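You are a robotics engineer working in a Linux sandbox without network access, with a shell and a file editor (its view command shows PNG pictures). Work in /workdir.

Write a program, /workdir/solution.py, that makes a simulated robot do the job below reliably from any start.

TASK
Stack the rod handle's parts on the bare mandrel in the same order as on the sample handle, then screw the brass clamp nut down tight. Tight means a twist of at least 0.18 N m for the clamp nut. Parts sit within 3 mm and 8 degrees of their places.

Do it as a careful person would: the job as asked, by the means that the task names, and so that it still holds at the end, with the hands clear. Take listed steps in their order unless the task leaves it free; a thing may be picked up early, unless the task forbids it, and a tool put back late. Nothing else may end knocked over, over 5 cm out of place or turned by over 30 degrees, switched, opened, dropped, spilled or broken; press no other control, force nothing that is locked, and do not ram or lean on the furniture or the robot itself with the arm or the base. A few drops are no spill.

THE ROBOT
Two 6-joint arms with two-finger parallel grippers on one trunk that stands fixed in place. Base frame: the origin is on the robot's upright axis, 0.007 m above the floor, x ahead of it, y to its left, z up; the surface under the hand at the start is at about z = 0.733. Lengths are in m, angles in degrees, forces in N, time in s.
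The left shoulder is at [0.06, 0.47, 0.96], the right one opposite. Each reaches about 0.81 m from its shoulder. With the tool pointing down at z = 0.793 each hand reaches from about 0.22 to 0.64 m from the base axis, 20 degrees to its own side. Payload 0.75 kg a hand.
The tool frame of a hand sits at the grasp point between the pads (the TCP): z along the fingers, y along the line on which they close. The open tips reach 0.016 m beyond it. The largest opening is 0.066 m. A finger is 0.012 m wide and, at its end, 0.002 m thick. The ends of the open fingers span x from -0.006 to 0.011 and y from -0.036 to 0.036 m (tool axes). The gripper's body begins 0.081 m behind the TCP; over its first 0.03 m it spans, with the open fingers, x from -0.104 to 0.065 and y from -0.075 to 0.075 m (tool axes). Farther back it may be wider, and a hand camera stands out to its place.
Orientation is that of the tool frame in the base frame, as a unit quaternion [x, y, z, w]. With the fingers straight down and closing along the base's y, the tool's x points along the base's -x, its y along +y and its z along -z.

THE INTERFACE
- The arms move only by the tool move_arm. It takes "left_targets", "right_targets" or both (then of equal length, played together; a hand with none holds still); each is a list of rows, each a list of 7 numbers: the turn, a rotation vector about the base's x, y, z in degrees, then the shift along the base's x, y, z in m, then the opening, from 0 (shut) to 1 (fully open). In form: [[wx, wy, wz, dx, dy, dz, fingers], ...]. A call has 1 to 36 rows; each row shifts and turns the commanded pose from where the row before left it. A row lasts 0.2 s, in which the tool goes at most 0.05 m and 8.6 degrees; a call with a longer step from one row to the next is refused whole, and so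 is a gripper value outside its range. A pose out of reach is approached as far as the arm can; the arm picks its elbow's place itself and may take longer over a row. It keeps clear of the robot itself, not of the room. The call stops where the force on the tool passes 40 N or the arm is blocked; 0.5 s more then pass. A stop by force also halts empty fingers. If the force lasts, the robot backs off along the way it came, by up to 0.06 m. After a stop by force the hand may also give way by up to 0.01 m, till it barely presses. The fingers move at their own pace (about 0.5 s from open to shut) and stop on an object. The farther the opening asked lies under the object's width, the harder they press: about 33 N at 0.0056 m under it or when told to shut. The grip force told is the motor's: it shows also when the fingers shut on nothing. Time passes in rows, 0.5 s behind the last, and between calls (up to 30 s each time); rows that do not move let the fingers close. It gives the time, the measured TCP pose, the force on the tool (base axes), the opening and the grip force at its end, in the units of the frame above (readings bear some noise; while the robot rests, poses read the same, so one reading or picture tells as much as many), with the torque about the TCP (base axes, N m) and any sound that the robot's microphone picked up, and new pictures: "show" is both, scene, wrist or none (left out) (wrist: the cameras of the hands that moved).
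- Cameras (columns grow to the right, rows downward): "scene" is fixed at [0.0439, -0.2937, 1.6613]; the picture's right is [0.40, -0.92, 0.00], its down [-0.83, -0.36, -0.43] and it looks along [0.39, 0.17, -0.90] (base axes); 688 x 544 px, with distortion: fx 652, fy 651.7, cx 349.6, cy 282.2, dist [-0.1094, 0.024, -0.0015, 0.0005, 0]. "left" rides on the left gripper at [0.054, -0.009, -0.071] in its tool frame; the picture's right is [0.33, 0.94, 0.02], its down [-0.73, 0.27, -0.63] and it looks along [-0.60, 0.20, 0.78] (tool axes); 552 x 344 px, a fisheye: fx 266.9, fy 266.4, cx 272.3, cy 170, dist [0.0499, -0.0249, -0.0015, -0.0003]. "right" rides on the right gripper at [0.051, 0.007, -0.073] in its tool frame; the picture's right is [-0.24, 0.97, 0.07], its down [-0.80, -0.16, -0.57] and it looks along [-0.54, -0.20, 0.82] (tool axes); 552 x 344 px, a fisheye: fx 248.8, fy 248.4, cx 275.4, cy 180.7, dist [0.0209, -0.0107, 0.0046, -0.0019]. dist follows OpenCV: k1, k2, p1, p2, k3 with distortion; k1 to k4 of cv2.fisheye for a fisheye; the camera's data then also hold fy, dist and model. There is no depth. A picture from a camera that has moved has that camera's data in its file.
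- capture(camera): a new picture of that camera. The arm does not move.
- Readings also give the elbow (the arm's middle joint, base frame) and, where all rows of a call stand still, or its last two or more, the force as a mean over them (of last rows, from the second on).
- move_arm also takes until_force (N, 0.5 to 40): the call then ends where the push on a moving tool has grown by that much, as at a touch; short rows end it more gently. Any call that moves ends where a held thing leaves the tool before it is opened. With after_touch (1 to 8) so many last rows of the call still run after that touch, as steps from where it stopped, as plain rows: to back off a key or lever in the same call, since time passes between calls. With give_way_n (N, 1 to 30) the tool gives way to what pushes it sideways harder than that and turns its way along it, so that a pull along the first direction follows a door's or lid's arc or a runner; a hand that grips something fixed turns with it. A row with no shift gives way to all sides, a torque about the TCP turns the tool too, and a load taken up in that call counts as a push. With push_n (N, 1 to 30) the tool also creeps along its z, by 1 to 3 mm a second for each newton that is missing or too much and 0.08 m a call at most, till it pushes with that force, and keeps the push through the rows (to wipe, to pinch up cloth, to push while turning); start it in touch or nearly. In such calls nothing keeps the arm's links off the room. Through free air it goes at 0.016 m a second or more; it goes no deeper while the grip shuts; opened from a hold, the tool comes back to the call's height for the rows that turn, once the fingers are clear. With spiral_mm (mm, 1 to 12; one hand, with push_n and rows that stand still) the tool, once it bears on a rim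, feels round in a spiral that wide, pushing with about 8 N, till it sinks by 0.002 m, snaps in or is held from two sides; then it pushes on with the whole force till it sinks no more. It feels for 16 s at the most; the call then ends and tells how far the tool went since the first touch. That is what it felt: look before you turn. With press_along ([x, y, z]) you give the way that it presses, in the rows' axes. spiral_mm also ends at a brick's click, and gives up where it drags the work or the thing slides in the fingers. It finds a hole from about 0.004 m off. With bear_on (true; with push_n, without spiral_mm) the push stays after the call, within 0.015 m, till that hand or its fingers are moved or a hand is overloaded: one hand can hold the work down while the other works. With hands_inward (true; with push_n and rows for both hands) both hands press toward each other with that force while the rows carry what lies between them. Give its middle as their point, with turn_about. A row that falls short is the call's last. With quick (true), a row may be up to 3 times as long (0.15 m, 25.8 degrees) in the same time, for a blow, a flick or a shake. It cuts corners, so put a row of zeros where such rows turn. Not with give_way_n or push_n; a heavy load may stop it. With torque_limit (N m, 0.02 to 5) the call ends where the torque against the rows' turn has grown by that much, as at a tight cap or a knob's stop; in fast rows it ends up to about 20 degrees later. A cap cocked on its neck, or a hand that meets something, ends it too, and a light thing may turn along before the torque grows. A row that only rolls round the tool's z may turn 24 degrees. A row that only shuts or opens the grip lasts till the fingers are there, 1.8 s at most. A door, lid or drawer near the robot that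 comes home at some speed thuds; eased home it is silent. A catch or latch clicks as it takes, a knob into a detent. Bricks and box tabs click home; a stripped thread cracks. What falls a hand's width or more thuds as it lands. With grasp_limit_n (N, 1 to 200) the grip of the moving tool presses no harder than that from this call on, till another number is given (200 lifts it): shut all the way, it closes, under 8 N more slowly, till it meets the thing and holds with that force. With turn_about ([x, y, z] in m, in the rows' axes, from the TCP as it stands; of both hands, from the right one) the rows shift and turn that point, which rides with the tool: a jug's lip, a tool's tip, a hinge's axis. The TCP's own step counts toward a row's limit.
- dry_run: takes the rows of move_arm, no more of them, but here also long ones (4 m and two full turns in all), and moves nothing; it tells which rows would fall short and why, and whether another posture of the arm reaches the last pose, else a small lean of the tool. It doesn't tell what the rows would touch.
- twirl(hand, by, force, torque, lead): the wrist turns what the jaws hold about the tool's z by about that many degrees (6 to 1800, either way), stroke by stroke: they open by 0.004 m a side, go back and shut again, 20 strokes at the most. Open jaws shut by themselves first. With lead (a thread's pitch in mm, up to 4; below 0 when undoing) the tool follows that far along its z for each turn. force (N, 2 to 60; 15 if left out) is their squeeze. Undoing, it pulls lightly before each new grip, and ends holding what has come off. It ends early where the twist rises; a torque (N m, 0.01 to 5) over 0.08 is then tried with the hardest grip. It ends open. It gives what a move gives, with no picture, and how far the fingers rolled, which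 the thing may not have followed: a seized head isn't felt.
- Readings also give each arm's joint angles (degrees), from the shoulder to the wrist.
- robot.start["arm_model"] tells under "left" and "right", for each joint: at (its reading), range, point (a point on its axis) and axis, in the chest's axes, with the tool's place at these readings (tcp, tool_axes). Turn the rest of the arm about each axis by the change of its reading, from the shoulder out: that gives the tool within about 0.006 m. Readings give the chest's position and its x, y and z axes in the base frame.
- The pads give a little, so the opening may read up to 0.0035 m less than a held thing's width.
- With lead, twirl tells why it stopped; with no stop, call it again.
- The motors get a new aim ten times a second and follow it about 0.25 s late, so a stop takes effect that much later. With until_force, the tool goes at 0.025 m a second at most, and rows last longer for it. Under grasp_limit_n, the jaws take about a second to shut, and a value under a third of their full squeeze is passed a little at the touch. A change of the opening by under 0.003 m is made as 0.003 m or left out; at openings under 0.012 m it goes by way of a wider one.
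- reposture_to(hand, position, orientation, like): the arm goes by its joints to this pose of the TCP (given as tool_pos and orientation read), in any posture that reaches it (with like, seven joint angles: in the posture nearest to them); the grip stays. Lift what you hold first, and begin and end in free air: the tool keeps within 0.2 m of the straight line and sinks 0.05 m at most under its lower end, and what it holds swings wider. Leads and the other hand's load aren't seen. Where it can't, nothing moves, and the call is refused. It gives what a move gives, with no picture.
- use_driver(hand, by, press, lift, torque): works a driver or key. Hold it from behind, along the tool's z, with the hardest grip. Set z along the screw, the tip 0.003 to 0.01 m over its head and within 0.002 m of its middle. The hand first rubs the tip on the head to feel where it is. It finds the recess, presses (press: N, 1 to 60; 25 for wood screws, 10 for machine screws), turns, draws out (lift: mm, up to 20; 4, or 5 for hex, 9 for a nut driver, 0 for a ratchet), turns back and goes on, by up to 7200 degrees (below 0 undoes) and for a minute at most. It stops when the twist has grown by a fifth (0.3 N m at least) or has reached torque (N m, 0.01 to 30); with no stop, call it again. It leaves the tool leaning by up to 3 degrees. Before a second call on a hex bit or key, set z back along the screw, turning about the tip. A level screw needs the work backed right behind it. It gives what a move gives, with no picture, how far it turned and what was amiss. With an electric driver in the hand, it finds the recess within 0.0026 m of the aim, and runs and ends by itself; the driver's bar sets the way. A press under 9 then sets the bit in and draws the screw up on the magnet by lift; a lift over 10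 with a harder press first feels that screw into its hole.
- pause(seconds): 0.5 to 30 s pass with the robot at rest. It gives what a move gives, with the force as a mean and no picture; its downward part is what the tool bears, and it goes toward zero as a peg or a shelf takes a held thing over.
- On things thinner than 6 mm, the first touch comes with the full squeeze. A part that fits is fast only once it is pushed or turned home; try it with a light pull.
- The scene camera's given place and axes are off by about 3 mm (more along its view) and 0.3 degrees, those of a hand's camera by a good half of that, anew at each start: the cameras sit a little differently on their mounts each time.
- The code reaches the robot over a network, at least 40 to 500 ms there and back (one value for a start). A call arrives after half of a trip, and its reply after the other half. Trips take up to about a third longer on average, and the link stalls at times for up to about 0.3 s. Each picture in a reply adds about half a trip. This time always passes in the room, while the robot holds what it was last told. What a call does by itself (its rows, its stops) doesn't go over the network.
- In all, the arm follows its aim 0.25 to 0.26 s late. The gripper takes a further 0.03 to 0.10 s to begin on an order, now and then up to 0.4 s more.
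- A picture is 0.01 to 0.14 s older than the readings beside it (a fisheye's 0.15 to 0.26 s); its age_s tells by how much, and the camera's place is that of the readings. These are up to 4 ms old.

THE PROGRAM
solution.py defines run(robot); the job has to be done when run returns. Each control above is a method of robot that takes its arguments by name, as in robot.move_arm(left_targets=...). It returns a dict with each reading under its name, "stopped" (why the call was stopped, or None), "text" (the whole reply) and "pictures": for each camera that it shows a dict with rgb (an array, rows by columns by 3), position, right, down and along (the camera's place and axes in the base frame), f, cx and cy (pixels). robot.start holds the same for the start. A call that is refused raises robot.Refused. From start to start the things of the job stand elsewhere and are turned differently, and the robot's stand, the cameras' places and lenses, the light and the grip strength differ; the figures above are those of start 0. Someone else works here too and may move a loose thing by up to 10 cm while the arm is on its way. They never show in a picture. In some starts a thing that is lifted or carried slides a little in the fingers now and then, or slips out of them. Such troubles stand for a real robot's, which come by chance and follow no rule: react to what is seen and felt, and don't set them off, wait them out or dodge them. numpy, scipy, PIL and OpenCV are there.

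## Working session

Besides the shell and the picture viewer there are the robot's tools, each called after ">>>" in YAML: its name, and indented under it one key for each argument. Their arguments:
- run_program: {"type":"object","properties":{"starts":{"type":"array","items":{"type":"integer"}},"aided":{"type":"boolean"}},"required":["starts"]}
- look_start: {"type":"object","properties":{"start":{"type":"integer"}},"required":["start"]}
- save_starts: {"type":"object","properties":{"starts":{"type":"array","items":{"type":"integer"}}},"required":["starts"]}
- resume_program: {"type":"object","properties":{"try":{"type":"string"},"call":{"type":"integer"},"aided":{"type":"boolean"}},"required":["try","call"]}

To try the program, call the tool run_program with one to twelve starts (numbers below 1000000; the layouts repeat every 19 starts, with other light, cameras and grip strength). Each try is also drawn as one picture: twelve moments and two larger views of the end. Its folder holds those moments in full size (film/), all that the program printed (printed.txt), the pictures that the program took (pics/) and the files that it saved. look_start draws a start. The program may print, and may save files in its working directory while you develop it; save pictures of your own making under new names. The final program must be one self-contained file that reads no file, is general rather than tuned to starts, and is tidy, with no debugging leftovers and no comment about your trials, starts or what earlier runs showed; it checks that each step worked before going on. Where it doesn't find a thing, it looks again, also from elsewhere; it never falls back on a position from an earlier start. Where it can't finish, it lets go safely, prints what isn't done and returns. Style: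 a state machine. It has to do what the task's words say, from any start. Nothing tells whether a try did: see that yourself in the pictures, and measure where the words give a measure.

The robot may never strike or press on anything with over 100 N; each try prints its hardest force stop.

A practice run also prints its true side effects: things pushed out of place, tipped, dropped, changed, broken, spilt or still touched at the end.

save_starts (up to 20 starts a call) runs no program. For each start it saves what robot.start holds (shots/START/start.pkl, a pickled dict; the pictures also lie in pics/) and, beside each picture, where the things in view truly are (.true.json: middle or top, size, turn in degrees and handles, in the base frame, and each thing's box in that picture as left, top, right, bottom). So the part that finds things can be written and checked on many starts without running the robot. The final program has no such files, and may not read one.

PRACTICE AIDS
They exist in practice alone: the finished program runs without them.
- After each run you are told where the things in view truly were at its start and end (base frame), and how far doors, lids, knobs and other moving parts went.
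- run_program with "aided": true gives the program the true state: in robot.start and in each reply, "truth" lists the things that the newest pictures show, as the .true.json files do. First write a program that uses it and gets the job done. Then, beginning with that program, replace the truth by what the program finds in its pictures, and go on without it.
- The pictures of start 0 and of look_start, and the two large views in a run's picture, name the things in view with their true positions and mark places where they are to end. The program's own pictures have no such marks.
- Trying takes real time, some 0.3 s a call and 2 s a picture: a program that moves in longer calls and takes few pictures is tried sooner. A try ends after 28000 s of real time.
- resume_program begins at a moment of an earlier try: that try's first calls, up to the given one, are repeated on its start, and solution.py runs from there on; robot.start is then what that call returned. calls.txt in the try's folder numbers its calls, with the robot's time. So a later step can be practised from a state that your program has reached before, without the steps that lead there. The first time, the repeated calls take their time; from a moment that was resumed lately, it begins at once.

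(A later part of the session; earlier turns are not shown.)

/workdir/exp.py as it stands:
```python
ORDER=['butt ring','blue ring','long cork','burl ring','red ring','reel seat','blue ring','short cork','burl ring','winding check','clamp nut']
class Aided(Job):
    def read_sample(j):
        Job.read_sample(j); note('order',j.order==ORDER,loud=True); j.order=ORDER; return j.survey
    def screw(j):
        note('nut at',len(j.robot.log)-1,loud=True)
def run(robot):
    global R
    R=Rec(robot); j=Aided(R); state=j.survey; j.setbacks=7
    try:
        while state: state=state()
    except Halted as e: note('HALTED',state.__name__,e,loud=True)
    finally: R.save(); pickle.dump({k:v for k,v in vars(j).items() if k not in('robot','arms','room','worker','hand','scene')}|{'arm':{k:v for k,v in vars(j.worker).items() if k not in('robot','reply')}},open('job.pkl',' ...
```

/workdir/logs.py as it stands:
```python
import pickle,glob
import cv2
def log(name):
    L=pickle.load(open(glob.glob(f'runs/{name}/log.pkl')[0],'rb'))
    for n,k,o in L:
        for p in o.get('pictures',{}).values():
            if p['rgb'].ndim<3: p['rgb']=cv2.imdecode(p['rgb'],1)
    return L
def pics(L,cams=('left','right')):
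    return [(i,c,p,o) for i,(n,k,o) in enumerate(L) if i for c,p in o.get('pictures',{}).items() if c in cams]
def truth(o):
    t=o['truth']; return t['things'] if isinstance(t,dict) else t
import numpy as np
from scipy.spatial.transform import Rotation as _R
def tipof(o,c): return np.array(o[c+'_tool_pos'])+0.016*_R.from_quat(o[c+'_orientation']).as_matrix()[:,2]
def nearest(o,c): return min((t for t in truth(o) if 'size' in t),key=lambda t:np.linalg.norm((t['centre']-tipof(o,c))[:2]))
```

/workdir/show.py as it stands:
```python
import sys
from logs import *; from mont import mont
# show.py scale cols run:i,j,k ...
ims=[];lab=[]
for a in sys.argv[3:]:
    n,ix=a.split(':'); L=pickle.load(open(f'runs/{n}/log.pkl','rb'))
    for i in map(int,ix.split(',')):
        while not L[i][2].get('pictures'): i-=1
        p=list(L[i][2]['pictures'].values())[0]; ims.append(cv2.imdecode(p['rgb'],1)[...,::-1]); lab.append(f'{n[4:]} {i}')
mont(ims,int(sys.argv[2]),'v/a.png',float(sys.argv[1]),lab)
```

```bash
cd /workdir && cut -c1-200 runs/020_start1/notes.txt | grep -v trail | head -75; python show.py 0.8 3 020_start0:12,28 020_start1:12 020_start8:12,319,326
```

```text
6 tip [495.5 -28.8 965. ] scale 0.978 table 0.7282 [-2.9 -0.6  0. ] [45. 20.] [-1.5 -1.7  2.9 -2.4 -2.4  5.  -0.7  0.   0.3]
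9 rehearse [495.9 -29.1 965. ] rod [ -0.3  -0.8 236.8] stray [1.5 1.  0. ]
12 sample [526.  120.  728.2] 0.03 0.32 ['butt ring', 'blue ring', 'long cork', 'burl ring', 'red ring', 'reel seat', 'blue ring', 'short cork', 'burl ring', 'winding check']
12 order True
14 butt ring right [ 391.6 -182. ] [181.  20.] 0.027 0.03
15    part [  7.8   0.7 -81.9] [2.2 0.2] 0.93 0.96
16    part [  2.8   0.7 -33. ] [0.3 1. ] 0.83 0.91
22    part [ 3.6 -0.1 -6.1] [-0.9  0.3] 0.77 0.66
22    touch [-5.1  0.7 -2.1] 5.9
29    part [-1.1  2.2 -6.4] [-0.3  0.4] 0.8 0.63
29    touch [-0.8 -1.4 -2.1] 6.0
30    held [-1.3 -0.3  9.5] [1.9 1.7] 0.81 0.025
32    held [-1.3 -0.2  9.2] [-4.2 -2.6] 0.77 0.025
32    tip [-0.1  0.4 -0. ] [ 0.5  0.1 -0. ] False hover 52
36    STOPPED [-1.6  0.1  4. ] drop 0.0
37    held [-1.1 -0.3  8.6] [-2.6 -2. ] 0.77 0.025
37    tip [ 0.1 -0.3  0. ] [ 0.2  0.1 -0. ] False hover 53
44    IN [ -0.9   0.3 -11.7] drop 4.0
44    held [ 1.  -0.   5.8] [2.3 2.4] 0.76 0.0266
48 blue ring right [ 442.6 -126.9] [102.  20.] 0.025 0.032
49    part [ 15.7   1.6 -76.8] [-0.5 -0.1] 0.91 0.93
50    part [ -4.1   0.1 -21.5] [-0.4 -0.3] 1.0 0.89
60    part [ 3.3 -0.8 -9.8] [-0.3 -0.6] 0.98 0.72
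60    touch [-7.5 -2.7 -2.1] -3.5
69    part [-2.4 -2.1 -8.3] [-0.4 -0.3] 0.34 0.41
72 blue ring left [405.2  41.3] [79.  0.] 0.01 0.019
73    part [ 12.4   0.9 -93.7] [-0.1 -0.5] 0.93 0.94
74    part [  2.1  -1.7 -16.5] [ 0.4 -0.2] 0.94 0.9
86    part [-1.1  2.8 -6.8] [0.1 0.4] 0.92 0.9
86    touch [-1.5  0.8  0. ] 9.8
87    held [-3.8 -1.3  6.7] [0.  0.2] 0.88 0.0246
88    put down [370. 100.] [-180.    0.]
102 blue ring right [ 442.6 -126.9] [102.  20.] 0.025 0.032
103    part [ 14.    2.9 -77.5] [-0.1 -0.1] 0.89 0.93
104    part [ -0.6  -1.7 -21.7] [-0.2 -0.4] 1.0 0.89
113    part [-1.1 -3.3 -6.6] [-0.5  0.2] 0.96 0.62
113    touch [-6.1  1.5 -2.1] 6.5
126    part [-4.4 -5.3 -2.1] [ 2.8 -0.5] 0.45 0.38
126    touch [-2.8  4.5 -2.1] 5.9
137    part [ -1.1   4.8 -11.3] [-0.9  0.7] 1.0 0.54
137    touch [-3.5  0.7 -2.1] -3.3
141 blue ring right [ 442.3 -120.7] [92. 20.] 0.025 0.031
142    part [ 16.    1.4 -75.2] [-0.4 -0.5] 0.91 0.93
143    part [ -2.4  -1.  -23.8] [-0.4  0.1] 0.98 0.86
149    part [  1.3  -2.4 -14.1] [-0.8 -3.9] 0.32 0.4
152 blue ring right [358.8 101.9] [62. 20.] 0.01 0.044
153    part [ 13.5  -0.3 -75.5] [0.6 0.6] 0.94 0.92
154    part [ -2.   -0.5 -21.8] [1.  1.1] 1.0 0.75
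162    part [-2.5 -2.1 -6.4] [0.2 0.3] 0.96 0.5
162    touch [-6.1  1.  -2.1] 2.3
173    part [  2.4   3.5 -10.4] [0.5 0.7] 1.0 0.5
173    touch [-3.  -0.1 -2.1] -3.2
177 blue ring right [361.4 107.9] [62. 20.] 0.01 0.047
178    part [ 13.8  -0.7 -74.3] [-0.1  0.3] 0.96 0.92
179    part [ -2.   -1.  -22.9] [-0.1  0.5] 1.0 0.83
189    part [ 0.2  1.7 -6.5] [0.4 0.8] 0.98 0.47
189    touch [-1.5  0.3 -2.1] -2.2
190    held [-0.1 -0.4  7.8] [-0.5 -0.1] 0.89 0.025
192    held [-0.1 -0.3  7.4] [-1.  -1.8] 0.85 0.025
192    tip [0.1 0.5 0. ] [ 0.5  0.4 -0. ] False hover 55
199    STOPPED [-0.8 -0.2 -1.2] drop 4.0
200    held [ 0.4 -0.2  7.6] [6.7 6.4] 0.88 0.0246
200    put down [ 350. -480.] [-142.   20.]
214 blue ring right [ 442.3 -120.7] [92. 20.] 0.025 0.031
215    part [ 15.9   0.5 -77. ] [-0.5 -0.4] 0.91 0.93
216    part [ -2.2  -0.8 -22.5] [-1.  -0.4] 0.98 0.85
224    part [-4.5 -9.4 -7.9] [ 0.6 -0. ] 0.31 0.33
```

View /workdir/v/a.png

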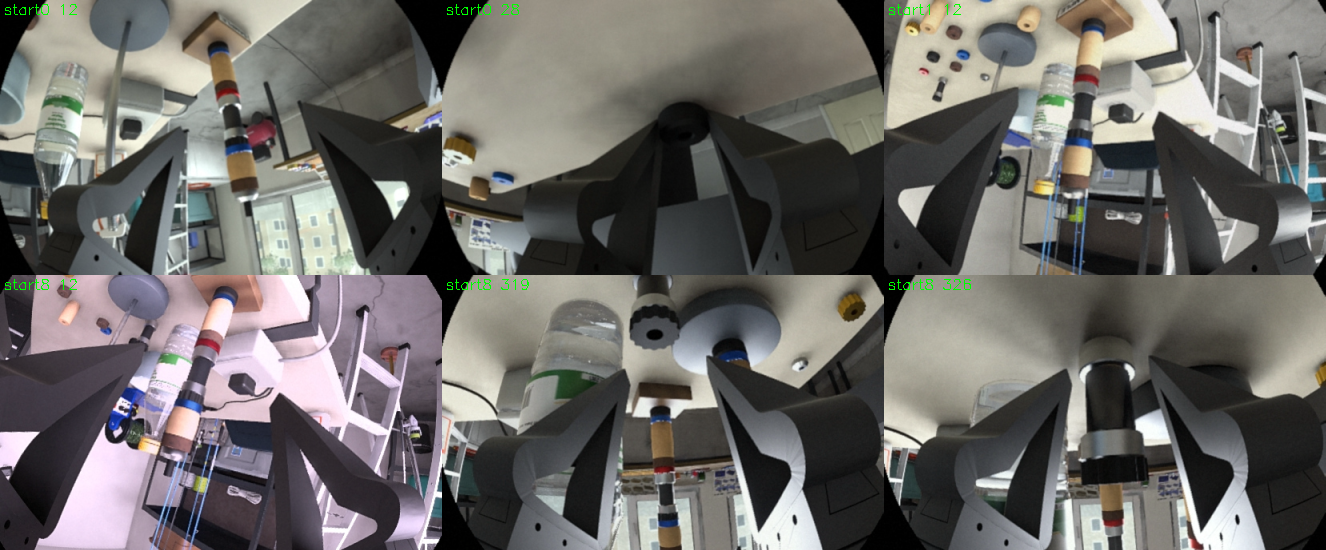

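```bash
cd /workdir && wc -l head.py src/*.py dev.py exp.py && cat head.py src/10_geometry.py src/20_vision.py
```

```text
    9 head.py
   53 src/10_geometry.py
  201 src/20_vision.py
   67 src/22_sample.py
  109 src/25_fit.py
  196 src/28_arm.py
   81 src/30_room.py
  399 src/40_job.py
   25 dev.py
   13 exp.py
 1153 total
from collections import Counter
from functools import cache

import cv2
import numpy as np
from scipy.ndimage import distance_transform_edt
from scipy.optimize import least_squares
from scipy.spatial.transform import Rotation

# ---------------------------------------------------------------- geometry

UP = np.array([0.0, 0.0, 1.0])
DOWN = np.diag([-1.0, 1.0, -1.0])


def unit(v):
    return v / np.linalg.norm(v, axis=-1, keepdims=True)


def rot(axis, angle):
    """Rotation matrices about one of the coordinate axes."""
    angle = np.asarray(angle, float)
    m = np.zeros(angle.shape + (3, 3))
    i, j = (axis + 1) % 3, (axis + 2) % 3
    m[..., axis, axis] = 1
    m[..., i, i] = m[..., j, j] = np.cos(angle)
    m[..., j, i] = np.sin(angle)
    m[..., i, j] = -np.sin(angle)
    return m


def turn(rotvec):
    return Rotation.from_rotvec(rotvec).as_matrix()


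def rotvec(matrix):
    return Rotation.from_matrix(matrix).as_rotvec()


def attitude(heading, tilt):
    """Tool axes with the fingers leaning from straight down towards `heading` (degrees)."""
    return rot(2, np.radians(heading)) @ rot(1, -np.radians(tilt)) @ DOWN


def sideways(axis):
    """Two unit vectors square to `axis` and to each other."""
    return np.linalg.svd(axis[None])[2][1:]


def swing_onto(a, b):
    """The smallest rotation that takes the direction `a` to `b`."""
    return Rotation.align_vectors([b], [a])[0].as_matrix()


def at_height(xy, z):
    xy = np.asarray(xy, float)[..., :2]
    return np.concatenate([xy, np.broadcast_to(z, xy.shape[:-1])[..., None]], -1)


def apart(a, b):
    """Horizontal distance."""
    return np.linalg.norm(np.asarray(a)[..., :2] - np.asarray(b)[..., :2], axis=-1)


# ---------------------------------------------------------------- what things look like

# Colours relative to the table's, as (brightness, red/green, blue/green) in logs: mean, spread.
COLOURS = {
    "table": ((-0.05, 0.0, 0.0), (0.22, 0.025, 0.03)),
    "black": ((-1.1, -0.04, 0.11), (0.27, 0.05, 0.07)),
    "blue": ((-0.65, -0.62, 0.7), (0.45, 0.22, 0.2)),
    "red": ((-0.9, 1.1, 0.05), (0.45, 0.3, 0.28)),
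    "cork": ((-0.03, 0.14, -0.22), (0.24, 0.055, 0.08)),
    "dull cork": ((-0.4, 0.15, -0.21), (0.24, 0.055, 0.08)),
    "burl": ((-0.75, 0.18, -0.03), (0.22, 0.055, 0.07)),
    "brass": ((-0.55, 0.18, -0.7), (0.45, 0.09, 0.18)),
    "silver": ((-0.2, -0.03, 0.09), (0.35, 0.04, 0.045)),
    "slate": ((-0.33, -0.08, 0.17), (0.15, 0.035, 0.05)),
    "wood": ((-0.42, 0.17, -0.12), (0.2, 0.05, 0.06)),
    "yellow": ((0.1, 0.02, -0.58), (0.22, 0.09, 0.2)),
}
SHADE, SHADE_SPREAD = np.float32([(-0.2, 0, 0), (0.1, 0.03, 0.03)])  # what an upright face adds to these
RIVALS = {"cork": ["brass", "burl"], "dull cork": ["brass"], "burl": ["black", "cork"], "brass": ["cork"], "yellow": ["cork"], "black": ["burl"]}

# Turned outlines from the foot up: (height mm, radius mm, colour from there to the next point).
OUTLINES = {
    "butt ring": [(0, 13.5, "black"), (2, 14.8, "black"), (11, 14.8, "black"), (14, 13, "black")],
    "blue ring": [(0, 13.5, "blue"), (0.7, 14, "blue"), (7.3, 14, "blue"), (8, 13.5, "blue")],
    "red ring": [(0, 13.5, "red"), (0.7, 14, "red"), (7.3, 14, "red"), (8, 13.5, "red")],
    "burl ring": [(0, 13.5, "burl"), (0.7, 14, "burl"), (11.3, 14, "burl"), (12, 13.5, "burl")],
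    "long cork": [(0, 13, "dull cork"), (12, 13.9, "dull cork"), (24, 14.2, "dull cork"), (36, 13.9, "dull cork"), (48, 13, "cork")],
    "short cork": [(0, 13, "dull cork"), (6.5, 13.9, "dull cork"), (13, 14.2, "dull cork"), (19.5, 13.9, "dull cork"), (26, 13, "cork")],
    "reel seat": [(0, 12.5, "silver"), (10, 12.5, "silver"), (13, 9.5, "black"), (38, 9.5, "silver"), (41, 12.5, "silver"),
                  (50, 12.5, "black"), (60, 12.5, "black")],
    "winding check": [(0, 12, "silver"), (2, 12, "silver"), (10, 7.5, "silver")],
    "clamp nut": [(0, 13.9, "brass"), (15, 13.9, "brass")],
    "stand": [(0, 50, "slate"), (18, 50, "slate")],
    "rod": [(-30, 4, "steel"), (-21, 4, "thread"), (-1.4, 4, "thread"), (0, 3.05, "steel")],
    "tip": [(-13, 4, "thread"), (-1.4, 4, "thread"), (0, 3.05, "steel")],
    "bottle": [(200, 15.5, "yellow"), (213, 15.5, "yellow")],
}
STOCK = ["butt ring", "blue ring", "blue ring", "red ring", "burl ring", "burl ring",
         "long cork", "short cork", "reel seat", "winding check"]
LOOSE = sorted(set(STOCK)) + ["clamp nut"]
BORE = 0.0045
MANDREL, STACK_BASE = 0.242, 0.021


def outline(kind, scale):
    """Heights and radii in metres."""
    return np.array([point[:2] for point in OUTLINES[kind]]).T * scale / 1000


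def circle(count, start=0.0, end=2 * np.pi):
    angle = start + (np.arange(count) + 0.5) / count * (end - start)
    return np.stack([np.cos(angle), np.sin(angle), 0 * angle], -1)


def grid(centre, reach, step):
    """Points of a level square grid."""
    x, y = (np.arange(-r, r + step / 2, step) for r in np.broadcast_to(reach, 2))
    return centre + at_height(np.stack(np.meshgrid(x, y, indexing="ij"), -1), 0.0)


class View:
    """A picture with its camera."""

    def __init__(self, picture):
        self.data = picture
        self.pos = np.array(picture["position"])
        self.axes = np.array([picture["right"], picture["down"], picture["along"]]).T
        self.rgb = np.asarray(picture["rgb"], np.float32)
        self.tones, self.bare, self.maps = None, None, {}

    def swing(self, rotation, pivot):
        """Correct the camera's pose by a rotation about `pivot`."""
        self.pos, self.axes = pivot + rotation @ (self.pos - pivot), rotation @ self.axes
        return self

    def project(self, points):
        x, y, z = np.moveaxis((points - self.pos) @ self.axes, -1, 0)
        k = self.data["dist"]
        if self.data["model"] == "fisheye":
            r = np.hypot(x, y) + 1e-12
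            t = np.arctan2(r, z)
            gain = t * (1 + t**2 * np.polyval(k[::-1], np.minimum(t**2, 2.0))) / r
            a, b = x * gain, y * gain
        else:
            x, y = x / z, y / z
            r2 = x * x + y * y
            gain = 1 + r2 * (k[0] + r2 * (k[1] + r2 * k[4]))
            a = x * gain + 2 * k[2] * x * y + k[3] * (r2 + 2 * x * x)
            b = y * gain + 2 * k[3] * x * y + k[2] * (r2 + 2 * y * y)
        return np.stack([self.data["f"] * a + self.data["cx"], self.data["fy"] * b + self.data["cy"]], -1)

    def sighted(self, point, z):
        """The point at height `z` that the camera sees in the same direction as `point`."""
        return self.pos + (point - self.pos) * (z - self.pos[2]) / (point[2] - self.pos[2])

    @staticmethod
    def pick(image, pixels):
        """The image's values at these pixels; zero outside it."""
        flat = pixels.reshape(-1, 2).astype(np.float32)
        rows = np.pad(flat, ((0, 1024 - len(flat) % 1024), (0, 0))).reshape(-1, 1024, 2)
        values = cv2.remap(image, rows, None, cv2.INTER_LINEAR)
        return values.reshape((-1,) + image.shape[2:])[:len(flat)].reshape(pixels.shape[:-1] + image.shape[2:])

    def balance(self, table_points):
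        """Find the bare table, whose colour is the main bright one at these points, and relate all colours to it."""
        r, g, b = np.moveaxis(np.log(cv2.GaussianBlur(self.rgb, (0, 0), 0.8) + 12), -1, 0)
        tones = np.stack([(r + g + b) / 3, r - g, b - g], -1)
        seen = self.pick(cv2.blur(tones, (3, 3)), self.project(table_points)).reshape(-1, 3)
        seen = seen[seen[:, 0] > np.percentile(seen[seen[:, 0] > 0, 0], 90) - 0.35]
        seen = seen[::len(seen) // 600 + 1]
        alike = np.linalg.norm(seen[:, None, 1:] - seen[:, 1:], axis=-1) < 0.03
        tones = tones - np.median(seen[alike[alike.sum(1).argmax()]], 0)
        slope = np.hypot(*np.gradient(cv2.GaussianBlur(tones, (0, 0), 0.8), axis=(0, 1))).max(-1)
        plain = (slope < 0.022) & (np.hypot(tones[..., 1], tones[..., 2]) < 0.11) & (tones[..., 0] > -0.7)
        count, regions = cv2.connectedComponents(cv2.erode(plain.astype(np.uint8), None), connectivity=4)
        size = np.bincount(regions.ravel())
        light, red, blue = (np.bincount(regions.ravel(), tones[..., i].ravel()) / size for i in range(3))
        bare = ((np.arange(count) > 0) & (size > 400) & (light > -0.3) & (np.hypot(red, blue) < 0.055))[regions].astype(np.float32)
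        for width in (301, 91):
            tones -= cv2.blur(bare[..., None] * tones, (width, width)) / (cv2.blur(bare, (width, width)) + 0.02)[..., None]
        self.tones, self.bare = tones, cv2.dilate(bare.astype(np.uint8), None, iterations=2)

    def density(self, colour):
        mean, spread = np.float32(COLOURS[colour])
        return np.exp(-0.5 * (((self.tones - mean) / spread) ** 2).sum(-1))

    def share(self, colour, points):
        """How well the picture has this colour at a set of points, from 0 to 1. Points outside it count little."""
        if colour not in self.maps:
            own = self.density(colour)
            rival = sum(self.density(other) for other in RIVALS.get(colour, ()))
            rival = rival + (colour != "table") * 3 * self.density("table")
            self.maps[colour] = np.stack([own / (own + rival + np.float32(0.02)), np.ones_like(own)], -1)
        share, seen = np.moveaxis(self.pick(self.maps[colour], self.project(points)).mean(-2), -1, 0)
        return share / (0.1 + 0.9 * seen)

    def around(self, feet, shape):
        """`shape` placed on each foot, turned so that its x points to the camera."""
        x = unit(at_height(self.pos - feet, 0.0) + 1e-9)[..., None, :]
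        return feet[..., None, :] + shape[:, :1] * x + shape[:, 1:2] * np.cross(UP, x) + shape[:, 2:] * UP

    def cover(self, mask, foot, radius, height):
        """Mark an upright cylinder's pixels in `mask`."""
        rims = np.concatenate([foot + circle(16) * radius + z * UP for z in (0, height)])
        cv2.fillConvexPoly(mask, cv2.convexHull(self.project(rims).round().astype(np.int32)), 1)

    def likeness(self, kind, feet, scale):
        """How well an upright thing of this kind standing at each of `feet` explains the picture."""
        z, r = outline(kind, scale)
        colours = [point[2] for point in OUTLINES[kind]]
        distance = np.linalg.norm(self.pos - feet, axis=-1)
        steep, slant = (self.pos[2] - feet[:, 2]) / distance, apart(self.pos, feet) / distance
        blur = max(0.0025, 2.2 * distance.mean() / self.data["f"])

        def mean(colour, shape):
            return self.share(colour, self.around(feet, shape))

        face = np.concatenate([circle(10) * (BORE + (r[-1] - BORE) * k) for k in (0.4, 0.7)]) + z[-1] * UP
        area = steep * np.pi * r[-1] ** 2
        inside = area * mean(colours[-1], face)
        deep = np.array([blur / max(steep.mean(), 0.5), blur, 0])
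        before, behind = circle(6, -1.5, 1.5), circle(6, 1.64, 4.64)
        spill = [mean(colours[0], before * (r[0] + deep) + z[0] * UP),
                 mean(colours[-1], behind * (r.max() + deep) + z[-1] * UP)]
        for i in range(len(z) - 1):
            at = (np.arange(4) + 0.5) / 4
            zs, rs = z[i] + at * (z[i + 1] - z[i]), r[i] + at * (r[i + 1] - r[i])
            band = (r[i] + r[i + 1]) * (slant * (z[i + 1] - z[i]) + np.pi * steep * max(r[i] - r[i + 1] - 0.002, 0))
            inside = inside + band * mean(colours[i], np.concatenate([circle(4, -1.1, 1.1) * b + a * UP for a, b in zip(zs, rs)]))
            area = area + band
        score = inside / area * (1 - np.mean(spill, 0)) * (1 - 0.3 * np.max(spill, 0))
        if z[0] == 0:
            ground = np.concatenate([before * (r[0] + 2 * deep), behind * (r.max() + 2 * deep) + z[-1] * UP])
            score = score * np.clip(0.3 + 1.1 * mean("table", ground), 0, 1)
        if kind in LOOSE:
            light = np.ascontiguousarray(self.tones[..., 0])
            hole = self.pick(light, self.project(self.around(feet, circle(4) * BORE * 0.4 + z[-1] * UP))).mean(-1)
            top = self.pick(light, self.project(self.around(feet, face))).mean(-1)
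            if colours[-1] in ("cork", "silver"):
                score = score * np.clip(0.35 + 2 * (top - hole), 0.2, 1)
            elif colours[-1] == "black":
                score = score * np.clip(0.85 + 2 * (top - hole), 0.4, 1)
        return score

    def search(self, kind, feet, scale, least=0.3):
        """Places among `feet` where this kind of thing seems to stand, best first, with their scores."""
        feet = feet.reshape(-1, 3)
        z, r = outline(kind, scale)
        feet = feet[self.share(OUTLINES[kind][-1][2], feet[:, None] + circle(3) * 0.72 * r[-1] + z[-1] * UP) > 0.25]
        if not len(feet):
            return []
        score, found = self.likeness(kind, feet, scale), []
        while score.max() > least and len(found) < 6:
            best = score.argmax()
            near = apart(feet, feet[best]) < 1.5 * r.max()
            weight = np.maximum(score - 0.93 * score[best], 0) * near
            found.append((float(score[best]), weight @ feet / weight.sum()))
            score = score * ~near
        return found
```

```bash
cd /workdir && cat src/22_sample.py src/25_fit.py src/28_arm.py
```

```text
# ---------------------------------------------------------------- the sample handle


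def stacking_misfit(view, feet, axes):
    """For handles on `feet` along `axes` (scaled like them): how badly each kind of part fits each 2 mm of height."""
    levels = np.arange(-9, sum(OUTLINES[kind][-1][0] for kind in STOCK), 2) / 1000 + STACK_BASE
    skin = view.around(feet, circle(3, -1.1, 1.1) * 0.0125)[:, None] + levels[:, None, None] * axes[:, None, None]
    tones = view.pick(view.tones, view.project(skin))

    def misfit(colours):
        off = [(tones - np.float32(COLOURS[c][0]) - SHADE) / (np.float32(COLOURS[c][1]) + SHADE_SPREAD) for c in colours]
        return np.log1p(np.square(off).sum(-1).min(0) / 4).mean(-1)

    base = misfit(["wood"])[:, :5].sum(1, keepdims=True) / len(levels)
    return {kind: misfit({point[2] for point in OUTLINES[kind]})[:, 5:] + base for kind in set(STOCK)}


def best_orders(misfit):
    """Each handle's mean misfit under the order of parts that suits it best, and that order for the best handle."""
    sums = {kind: np.cumsum(np.pad(table, ((0, 0), (1, 0))), 1) / table.shape[1] for kind, table in misfit.items()}

    def lowest(parts, kind):
        """The misfit of the top `parts` of the stack with `kind` as the lowest of them, and the parts above it."""
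        start = -1 - sum(OUTLINES[part][-1][0] for part in parts) // 2
        rest = parts[:parts.index(kind)] + parts[parts.index(kind) + 1:]
        return sums[kind][:, start + OUTLINES[kind][-1][0] // 2] - sums[kind][:, start] + least(rest), rest

    @cache
    def least(parts):
        return np.min([lowest(parts, kind)[0] for kind in set(parts)], 0) if parts else 0.0

    parts, order = tuple(STOCK), []
    costs = least(parts)
    while parts:
        order.append(min(parts, key=lambda kind: lowest(parts, kind)[0][costs.argmin()]))
        parts = lowest(parts, order[-1])[1]
    return costs, order


def find_sample(view, feet, scale):
    """Where among `feet` a handle stands on a wooden block, or None."""
    def wood(feet, count, radius):
        return view.share("wood", view.around(feet, (circle(count, -2.4, 2.4) * radius + STACK_BASE * UP) * scale))

    feet = feet.reshape(-1, 3)
    feet = feet[wood(feet, 6, 0.025) > 0.3]
    if not len(feet):
        return None
    block = wood(feet, 16, 0.032) - wood(feet, 16, 0.05)
    likeliest = np.argsort(-block)[:300]
    costs = best_orders(stacking_misfit(view, feet[likeliest], scale * UP[None]))[0] - block[likeliest]
    return feet[likeliest][costs.argmin()]


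def read_handle(view, foot, scale):
    """How badly the handle near `foot` is explained, and its parts from the bottom up."""
    random = np.random.default_rng(0)
    ahead = unit(at_height(foot - view.pos, 0.0))
    moves = np.array([np.cross(UP, ahead), UP])
    best = np.zeros((1, 4))
    for spread in (1.0, 0.35, 0.2, 0.1):
        tried = best[random.integers(len(best), size=1200)] + random.normal(size=(1200, 4)) * spread * (0.016, 0.014, 0.06, 0.08)
        costs, order = best_orders(stacking_misfit(view, foot + tried[:, :2] @ moves, scale * UP + tried[:, 2:] @ moves))
        best = tried[np.argsort(costs)[:30]]
    return float(costs.min()), order


# ---------------------------------------------------------------- exact poses from edges


class Edges:
    """The colour edges of a view, and the poses of turned things that fit them."""

    def __init__(self, view, scale):
        self.view, self.scale = view, scale
        rgb = cv2.GaussianBlur(view.rgb, (0, 0), 0.7)
        grey = rgb.mean(-1, keepdims=True)
        level = cv2.GaussianBlur(grey, (0, 0), 6)[..., None] + 40
        channels = np.concatenate([grey, 1.5 * cv2.GaussianBlur(rgb[..., ::2] - grey, (0, 0), 0.7)], -1)
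        self.slopes = [cv2.Sobel(channels, cv2.CV_32F, *order, scale=1 / 8) / level for order in ((1, 0), (0, 1))]

    def contour(self, kind, foot, axis):
        """Points and tangents of the edges that a thing shows to the camera, evenly spread over the picture."""
        z, r = outline(kind, self.scale)
        colours = [point[2] for point in OUTLINES[kind]]
        high = (self.view.pos - foot) @ axis
        x = unit(self.view.pos - foot - high * axis)
        far = (self.view.pos - foot) @ x
        limb = (r[:-1] + np.diff(r) / np.diff(z) * (high - z[:-1])) / far  # cosine at which each band turns away
        limbs, ring = np.concatenate([[2.0], limb, [-2.0]]), circle(96)
        arcs = [(ring, BORE * self.scale, z[-1])] * (kind in LOOSE)
        for i in reversed(range(int(z[0] < 0), len(z))):
            below, above = ring[:, 0] > limbs[i], ring[:, 0] > limbs[i + 1]
            crease = colours[i] != colours[i - 1] or (i == len(z) - 1 and z[i] - z[i - 1] > 0.003)
            arcs.append((ring[(below != above) | (above & crease)], r[i], z[i]))
        points = [arc * radius + height * UP for arc, radius, height in arcs]
        tangents = [np.cross(UP, arc) for arc, _, _ in arcs]
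        for i in np.flatnonzero(abs(limb) < 1):
            at = np.arange(0.0005, z[i + 1] - z[i], 0.001)[:, None] / (z[i + 1] - z[i])
            for sign in (-1, 1):
                out = np.array([limb[i], sign * np.sqrt(1 - limb[i] ** 2), 0])
                a, b = out * r[i] + z[i] * UP, out * r[i + 1] + z[i + 1] * UP
                points.append(a + at * (b - a))
                tangents.append(0 * at + unit(b - a))
        points, tangents = np.concatenate(points), np.concatenate(tangents)
        sight = np.array([far, 0, high]) - points
        crossing = points[:, None] + sight[:, None] * ((z - points[:, 2:]) / sight[:, 2:])[..., None]
        seen = ~((z > points[:, 2:] + 0.001) & (apart(crossing, np.zeros(2)) < r - 0.0001)).any(1)
        frame = np.array([x, np.cross(axis, x), axis])
        points, tangents = foot + points[seen] @ frame, tangents[seen] @ frame
        pixels = self.view.project(points)
        inside = ((pixels > 1) & (pixels < np.array(self.view.rgb.shape[1::-1]) - 2)).all(1, keepdims=True)
        even = np.unique(pixels // 2 * inside, axis=0, return_index=True)[1]
        return points[even], tangents[even]

    def across(self, points, tangents):
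        """Pixels of edge points and the unit normals of the edges there."""
        pixels = self.view.project(points)
        along = unit(self.view.project(points + 1e-4 * tangents) - pixels)
        return pixels, along[..., ::-1] * [1, -1]

    def strength(self, pixels, normals):
        """How clear an edge with these normals is at these pixels, from 0 to 1."""
        dx, dy = (View.pick(slope, pixels) for slope in self.slopes)
        nx, ny = normals[..., :1], normals[..., 1:]
        slope = np.sqrt(np.maximum(((dx * nx + dy * ny) ** 2 - 2 * (dx * ny - dy * nx) ** 2).sum(-1), 0))
        return slope / (slope + 0.02)

    def nearest(self, pixels, normals, spread):
        """For each point the distance along its normal to the likeliest edge, and that edge's strength."""
        steps = np.arange(-2.5 * spread - 1, 2.5 * spread + 1.1, 0.5)
        profile = self.strength(pixels[:, None] + steps[:, None] * normals[:, None], normals[:, None])
        profile = cv2.GaussianBlur(profile / (1 - profile), (5, 1), 1.0)
        before, here, after = profile[:, :-2], profile[:, 1:-1], profile[:, 2:]
        clear = here / (1 + here) * ((here >= before) & (here > after))
        best = np.arange(len(pixels)), (clear**2 * np.exp(-0.5 * (steps[1:-1] / spread) ** 2)).argmax(1)
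        shift = 0.25 * (after - before)[best] / np.maximum(2 * here - before - after, 1e-6)[best]
        return steps[1:-1][best[1]] + np.clip(shift, -0.25, 0.25), clear[best]

    def score(self, kind, foot, axis, shifts):
        """For each shift of a thing: how much of its contour lies on edges while its top face stays plain."""
        points, tangents = self.contour(kind, foot, axis)
        normals = self.across(points, tangents)[1]
        z, r = outline(kind, self.scale)
        inner = BORE * self.scale * (kind in LOOSE)
        face = foot + z[-1] * axis + circle(8)[:, :2] @ sideways(axis) * (inner + r[-1]) * 0.48
        streaks = self.across(face, axis)[1]
        return np.concatenate([(self.strength(self.view.project(points + batch), normals) ** 2).mean(-1)
                               - 0.3 * (self.strength(self.view.project(face + batch), streaks) ** 2).mean(-1)
                               for batch in np.array_split(shifts[:, None], len(shifts) // 500 + 1)])

    def slide(self, kind, foot, axis, shifts):
        """The best of these shifts of a thing: its score and its foot."""
        shifts = shifts.reshape(-1, 3)
        score = self.score(kind, foot, axis, shifts)
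        return score.max(), foot + shifts[score.argmax()]

    def fit(self, kind, foot, axis, lean, rise=0.1, spreads=(3, 3, 2, 2, 1.4, 1, 1, 1)):
        """Refine a pose that is known to `lean` (radians) and `rise` (m): foot, axis, share of edges that agree."""
        first_foot, first_axis = foot, axis
        prior = np.diag(np.array([0.1, 0.1, rise, lean, lean]) ** -2.0)
        for spread in spreads:
            points, tangents = self.contour(kind, foot, axis)
            pixels, normals = self.across(points, tangents)
            gap, clear = self.nearest(pixels, normals, spread)
            sides = sideways(axis)
            moves = [*np.eye(3), *(np.cross(np.cross(axis, side), points - foot) for side in sides)]
            slopes = np.array([((self.view.project(points + 1e-5 * move) - pixels) * normals).sum(-1) for move in moves]).T / 1e-5
            pull, step = prior @ np.concatenate([first_foot - foot, sides @ (first_axis - axis)]), np.zeros(5)
            for width in (1.0, 0.6, 0.4):
                weight = clear**2 / (1 + ((gap - slopes @ step) / (width * spread)) ** 2)
                step = np.linalg.solve(slopes.T * weight @ slopes + prior, slopes.T @ (weight * gap) + pull)
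            foot, axis = foot + step[:3], unit(axis + step[3:] @ sides)
        return foot, axis, float(np.mean((abs(gap - slopes @ step) < 1) & (clear > 0.4)))


# ---------------------------------------------------------------- arms
# A hand's position is that of the point midway between its fingertips.

SHOULDER = {"left": np.array([0.06, 0.47, 0.96]), "right": np.array([0.06, -0.47, 0.96])}
UPPER_ARM, FOREARM, HAND, ELBOW_SET = 0.30585, 0.3, 0.2157, np.radians(11.23)
TOOL_IN_WRIST = np.array([[0, 0, 1.0], [0, 1, 0], [-1, 0, 0]])
JOINT_PLAY = np.radians([0.28, 2.4, 0.8, 0.25, 0.4, 0.4])  # command travel that friction swallows
REACH = 0.596  # of the wrist from the shoulder, with the elbow still bent a little
FINGERTIP = 0.016  # beyond the TCP
WIDEST = 0.066


def forward(side, q):
    """Hand position and tool axes for joint angles."""
    swing = rot(2, q[..., 0])
    upper = swing @ rot(1, q[..., 1] + ELBOW_SET)
    fore = swing @ rot(1, q[..., 1] + q[..., 2] - np.pi / 2)
    hand = fore @ rot(0, q[..., 3]) @ rot(1, q[..., 4]) @ rot(0, q[..., 5])
    pos = SHOULDER[side] + UPPER_ARM * upper[..., 2] + FOREARM * fore[..., 0] + HAND * hand[..., 0]
    return pos, hand @ TOOL_IN_WRIST


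def inverse(side, pos, axes):
    """Elbow-up joint angles for hand poses."""
    wrist = pos - HAND * axes[..., 2] - SHOULDER[side]
    swing = np.arctan2(wrist[..., 1], wrist[..., 0])
    cos_bend = ((wrist**2).sum(-1) - UPPER_ARM**2 - FOREARM**2) / (2 * UPPER_ARM * FOREARM)
    bend = np.arccos(np.clip(cos_bend, -1, 1))
    lean = np.arctan2(np.hypot(wrist[..., 0], wrist[..., 1]), wrist[..., 2])
    lean = lean - np.arctan2(FOREARM * np.sin(bend), UPPER_ARM + FOREARM * np.cos(bend))
    fore = rot(2, swing) @ rot(1, lean + bend - np.pi / 2)
    m = np.swapaxes(fore, -1, -2) @ axes @ TOOL_IN_WRIST.T
    return np.stack([swing, lean - ELBOW_SET, bend + ELBOW_SET,
                     np.arctan2(m[..., 1, 0], -m[..., 2, 0]),
                     np.arccos(np.clip(m[..., 0, 0], -1, 1)),
                     np.arctan2(m[..., 0, 1], m[..., 0, 2])], -1)


def stretch(side, pos, axes):
    """The wrist's distance from the shoulder."""
    return np.linalg.norm(pos - HAND * axes[..., 2] - SHOULDER[side], axis=-1)


def within_reach(side, pos, axes):
    """The tool axes, leaned outwards as far as it takes to reach `pos`."""
    out = pos - SHOULDER[side]
    far = np.linalg.norm(out, axis=-1)
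    allowed = np.arccos(np.clip((far**2 + HAND**2 - REACH**2) / (2 * far * HAND), -1, 1))
    excess = np.arccos(np.clip((axes[..., 2] * out).sum(-1) / far, -1, 1)) - allowed
    return turn(unit(np.cross(axes[..., 2], out)) * np.maximum(excess, 0)[..., None]) @ axes


def swung(side, pos, axes, rise):
    """A pose raised by turning the shoulder alone, which needs no more reach."""
    q = inverse(side, pos, axes)
    q[1] -= rise / apart(pos, SHOULDER[side])
    return forward(side, q)


def bearing(side, pos):
    return np.degrees(np.arctan2(*(pos - SHOULDER[side])[1::-1]))


class Halted(Exception):
    """The robot ended a move early."""


class Arm:
    """One arm: follows its commanded pose and allows for the friction in its joints."""

    def __init__(self, robot, side):
        self.robot, self.side = robot, side
        self.read(robot.start)
        self.aim, self.aim_axes = self.pos + FINGERTIP * (DOWN - self.axes)[:, 2], DOWN
        self.eye = (robot.start["pictures"][side]["position"] - self.pos) @ self.axes
        self.way = np.zeros(2)  # heading and tilt
        self.level = np.eye(3)  # turns directions as they are read into true ones
        self.middle = 0.0  # the tool y at which the camera sees the jaws meet
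        self.opening = WIDEST
        self.slack = np.zeros(6)

    def read(self, reply):
        side = self.side
        self.reply = reply
        self.axes = Rotation.from_quat(reply[f"{side}_orientation"]).as_matrix()
        self.pos = np.array(reply[f"{side}_tool_pos"]) + FINGERTIP * self.axes[:, 2]
        self.width = reply[f"{side}_grip_width"]
        self.push = reply.get(f"{side}_mean force", reply[f"{side}_force"])[2]
        mirror = np.array([-1, 1, 1, -1, 1, -1]) if side == "left" else 1
        self.q = np.radians(np.delete(reply[f"{side}_joint angles"], 2)) * mirror

    def view(self):
        return View(self.reply["pictures"][self.side]).swing(self.level, self.pos)

    def relevel(self, view, upright, *points):
        """Learn that what `view` shows as `upright` is plumb. Corrects the view and returns the corrected points."""
        rotation = swing_onto(upright, UP)
        self.level = rotation @ self.level
        view.swing(rotation, self.pos)
        return [self.pos + rotation @ (point - self.pos) for point in points]

    def posed(self, pos, way):
        """The axes to command at `pos` for a true heading and tilt."""
        return within_reach(self.side, pos, self.level.T @ attitude(*way))

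    def trace(self, poses):
        """The commanded poses, one for each row, that lead through `poses`."""
        pos, axes, out = self.aim, self.aim_axes, []
        for goal, goal_axes, step in poses:
            spin = rotvec(goal_axes @ axes.T)
            n = int(max(1, np.ceil(np.linalg.norm(goal - pos) / step), np.ceil(np.degrees(np.linalg.norm(spin)) / 8)))
            out += [(pos + (goal - pos) * k / n, turn(spin * k / n) @ axes) for k in range(1, n + 1)]
            pos, axes = goal, goal_axes
        return out

    def foresee(self, rows):
        """Where the hand will come to rest after these rows, and the slack left in each joint."""
        aims = inverse(self.side, np.array([self.aim] + [r[0] for r in rows]),
                       np.array([self.aim_axes] + [r[1] for r in rows]))
        slack = self.slack
        for change in np.diff(aims, axis=0):
            slack = np.clip(slack + change, -JOINT_PLAY / 2, JOINT_PLAY / 2)
        q = self.q + aims[-1] - aims[0] - (slack - self.slack)
        return self.pos + forward(self.side, q)[0] - forward(self.side, self.q)[0], slack

    def play(self, rows, look=False, rest=2, **options):
        """Send rows to the robot, followed by `rest` rows in which the arm settles."""
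        self.slack = self.foresee(rows)[1]
        rows = rows + [rows[-1]] * rest
        while rows:
            batch, rows = rows[:36], rows[36:]
            targets = []
            for pos, axes in batch:
                shift = pos - self.aim - FINGERTIP * (axes - self.aim_axes)[:, 2]
                step = [*np.degrees(rotvec(axes @ self.aim_axes.T)), *shift, self.opening / WIDEST]
                targets.append([float(v) for v in step])
                self.aim, self.aim_axes = pos, axes
            shown = {"show": "wrist"} if look and not rows else {}
            self.read(self.robot.move_arm(**{f"{self.side}_targets": targets}, **shown, **options))
            if self.reply["stopped"]:
                self.aim, self.aim_axes, self.slack = self.pos, self.axes, np.zeros(6)
                raise Halted(self.reply["stopped"])

    def go(self, goal, axes=None, via=(), **options):
        """Move so that the reading, not merely the command, ends at `goal` and `axes`."""
        axes = self.aim_axes if axes is None else axes @ self.axes.T @ self.aim_axes
        via = [(self.aim + point - self.pos, axes, 0.025) for point in via]
        aim = self.aim + goal - self.pos
        for _ in range(16):
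            rows = self.trace([*via, (aim, axes, 0.02)])
            miss = goal - self.foresee(rows)[0]
            if np.linalg.norm(miss) < 3e-5:
                break
            aim = aim + 0.8 * miss
        self.play(rows, **options)

    def travel(self, goal, way, ceiling, then=(), **options):
        """Rise to `ceiling`, cross over while turning to `way`, and come down on `goal`."""
        start, end = at_height(self.aim, max(ceiling, self.aim[2])), at_height(goal, max(ceiling, goal[2]))
        corners = [np.append(self.aim, self.way), np.append(start, self.way), np.append(end, way), np.append(goal, way)]
        poses = []
        for a, b in zip(corners, corners[1:]):
            count = int(np.ceil(max(np.linalg.norm((b - a)[:3]) / 0.04, np.linalg.norm((b - a)[3:]) / 7)))
            poses += [(p[:3], self.posed(p[:3], p[3:]), 0.045) for p in np.linspace(a, b, count + 1)[1:]]
        self.way = np.array(way, float)
        self.play(self.trace([*poses, *then] or [(self.aim, self.aim_axes, 1)]), **options)

    def lift(self, height, **options):
        """Rise straight up. The shoulder takes up its play first, or the wrist would sweep the fingers sideways."""
        play = (self.slack[1] + JOINT_PLAY[1] / 2) * apart(self.aim, SHOULDER[self.side])
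        pos, axes = swung(self.side, self.aim, self.aim_axes, play)
        steps = [pos + z * UP for z in np.linspace(0, height, 4)]
        self.play(self.trace([(p, within_reach(self.side, p, axes), 0.03) for p in steps]), **options)

    def sink(self, level, strain=0.016, step=0.002):
        """Feel the way straight down to `level`. Where something stops the hand, ease off and return True."""
        lowest, free, lost = self.pos[2], min(self.push, 5), 0.0
        while self.pos[2] > level:
            self.play([(self.aim - step * UP, self.aim_axes)], rest=1)
            lost = lost + step if self.pos[2] > lowest - 0.001 else 0.0
            if lost >= strain or self.push > max(free, 3) + (4 if lost else 8):
                self.play([(self.aim + (lost + 0.003) * UP, self.aim_axes)], look=True)
                return True
            if not lost:
                lowest, free = self.pos[2], min(self.push, free + 1)
        self.stay(look=True)
        return False

    def stay(self, **options):
        self.play([(self.aim, self.aim_axes)], **options)

    def grip(self, opening, **options):
        self.opening = float(opening)
        self.stay(**options)
```

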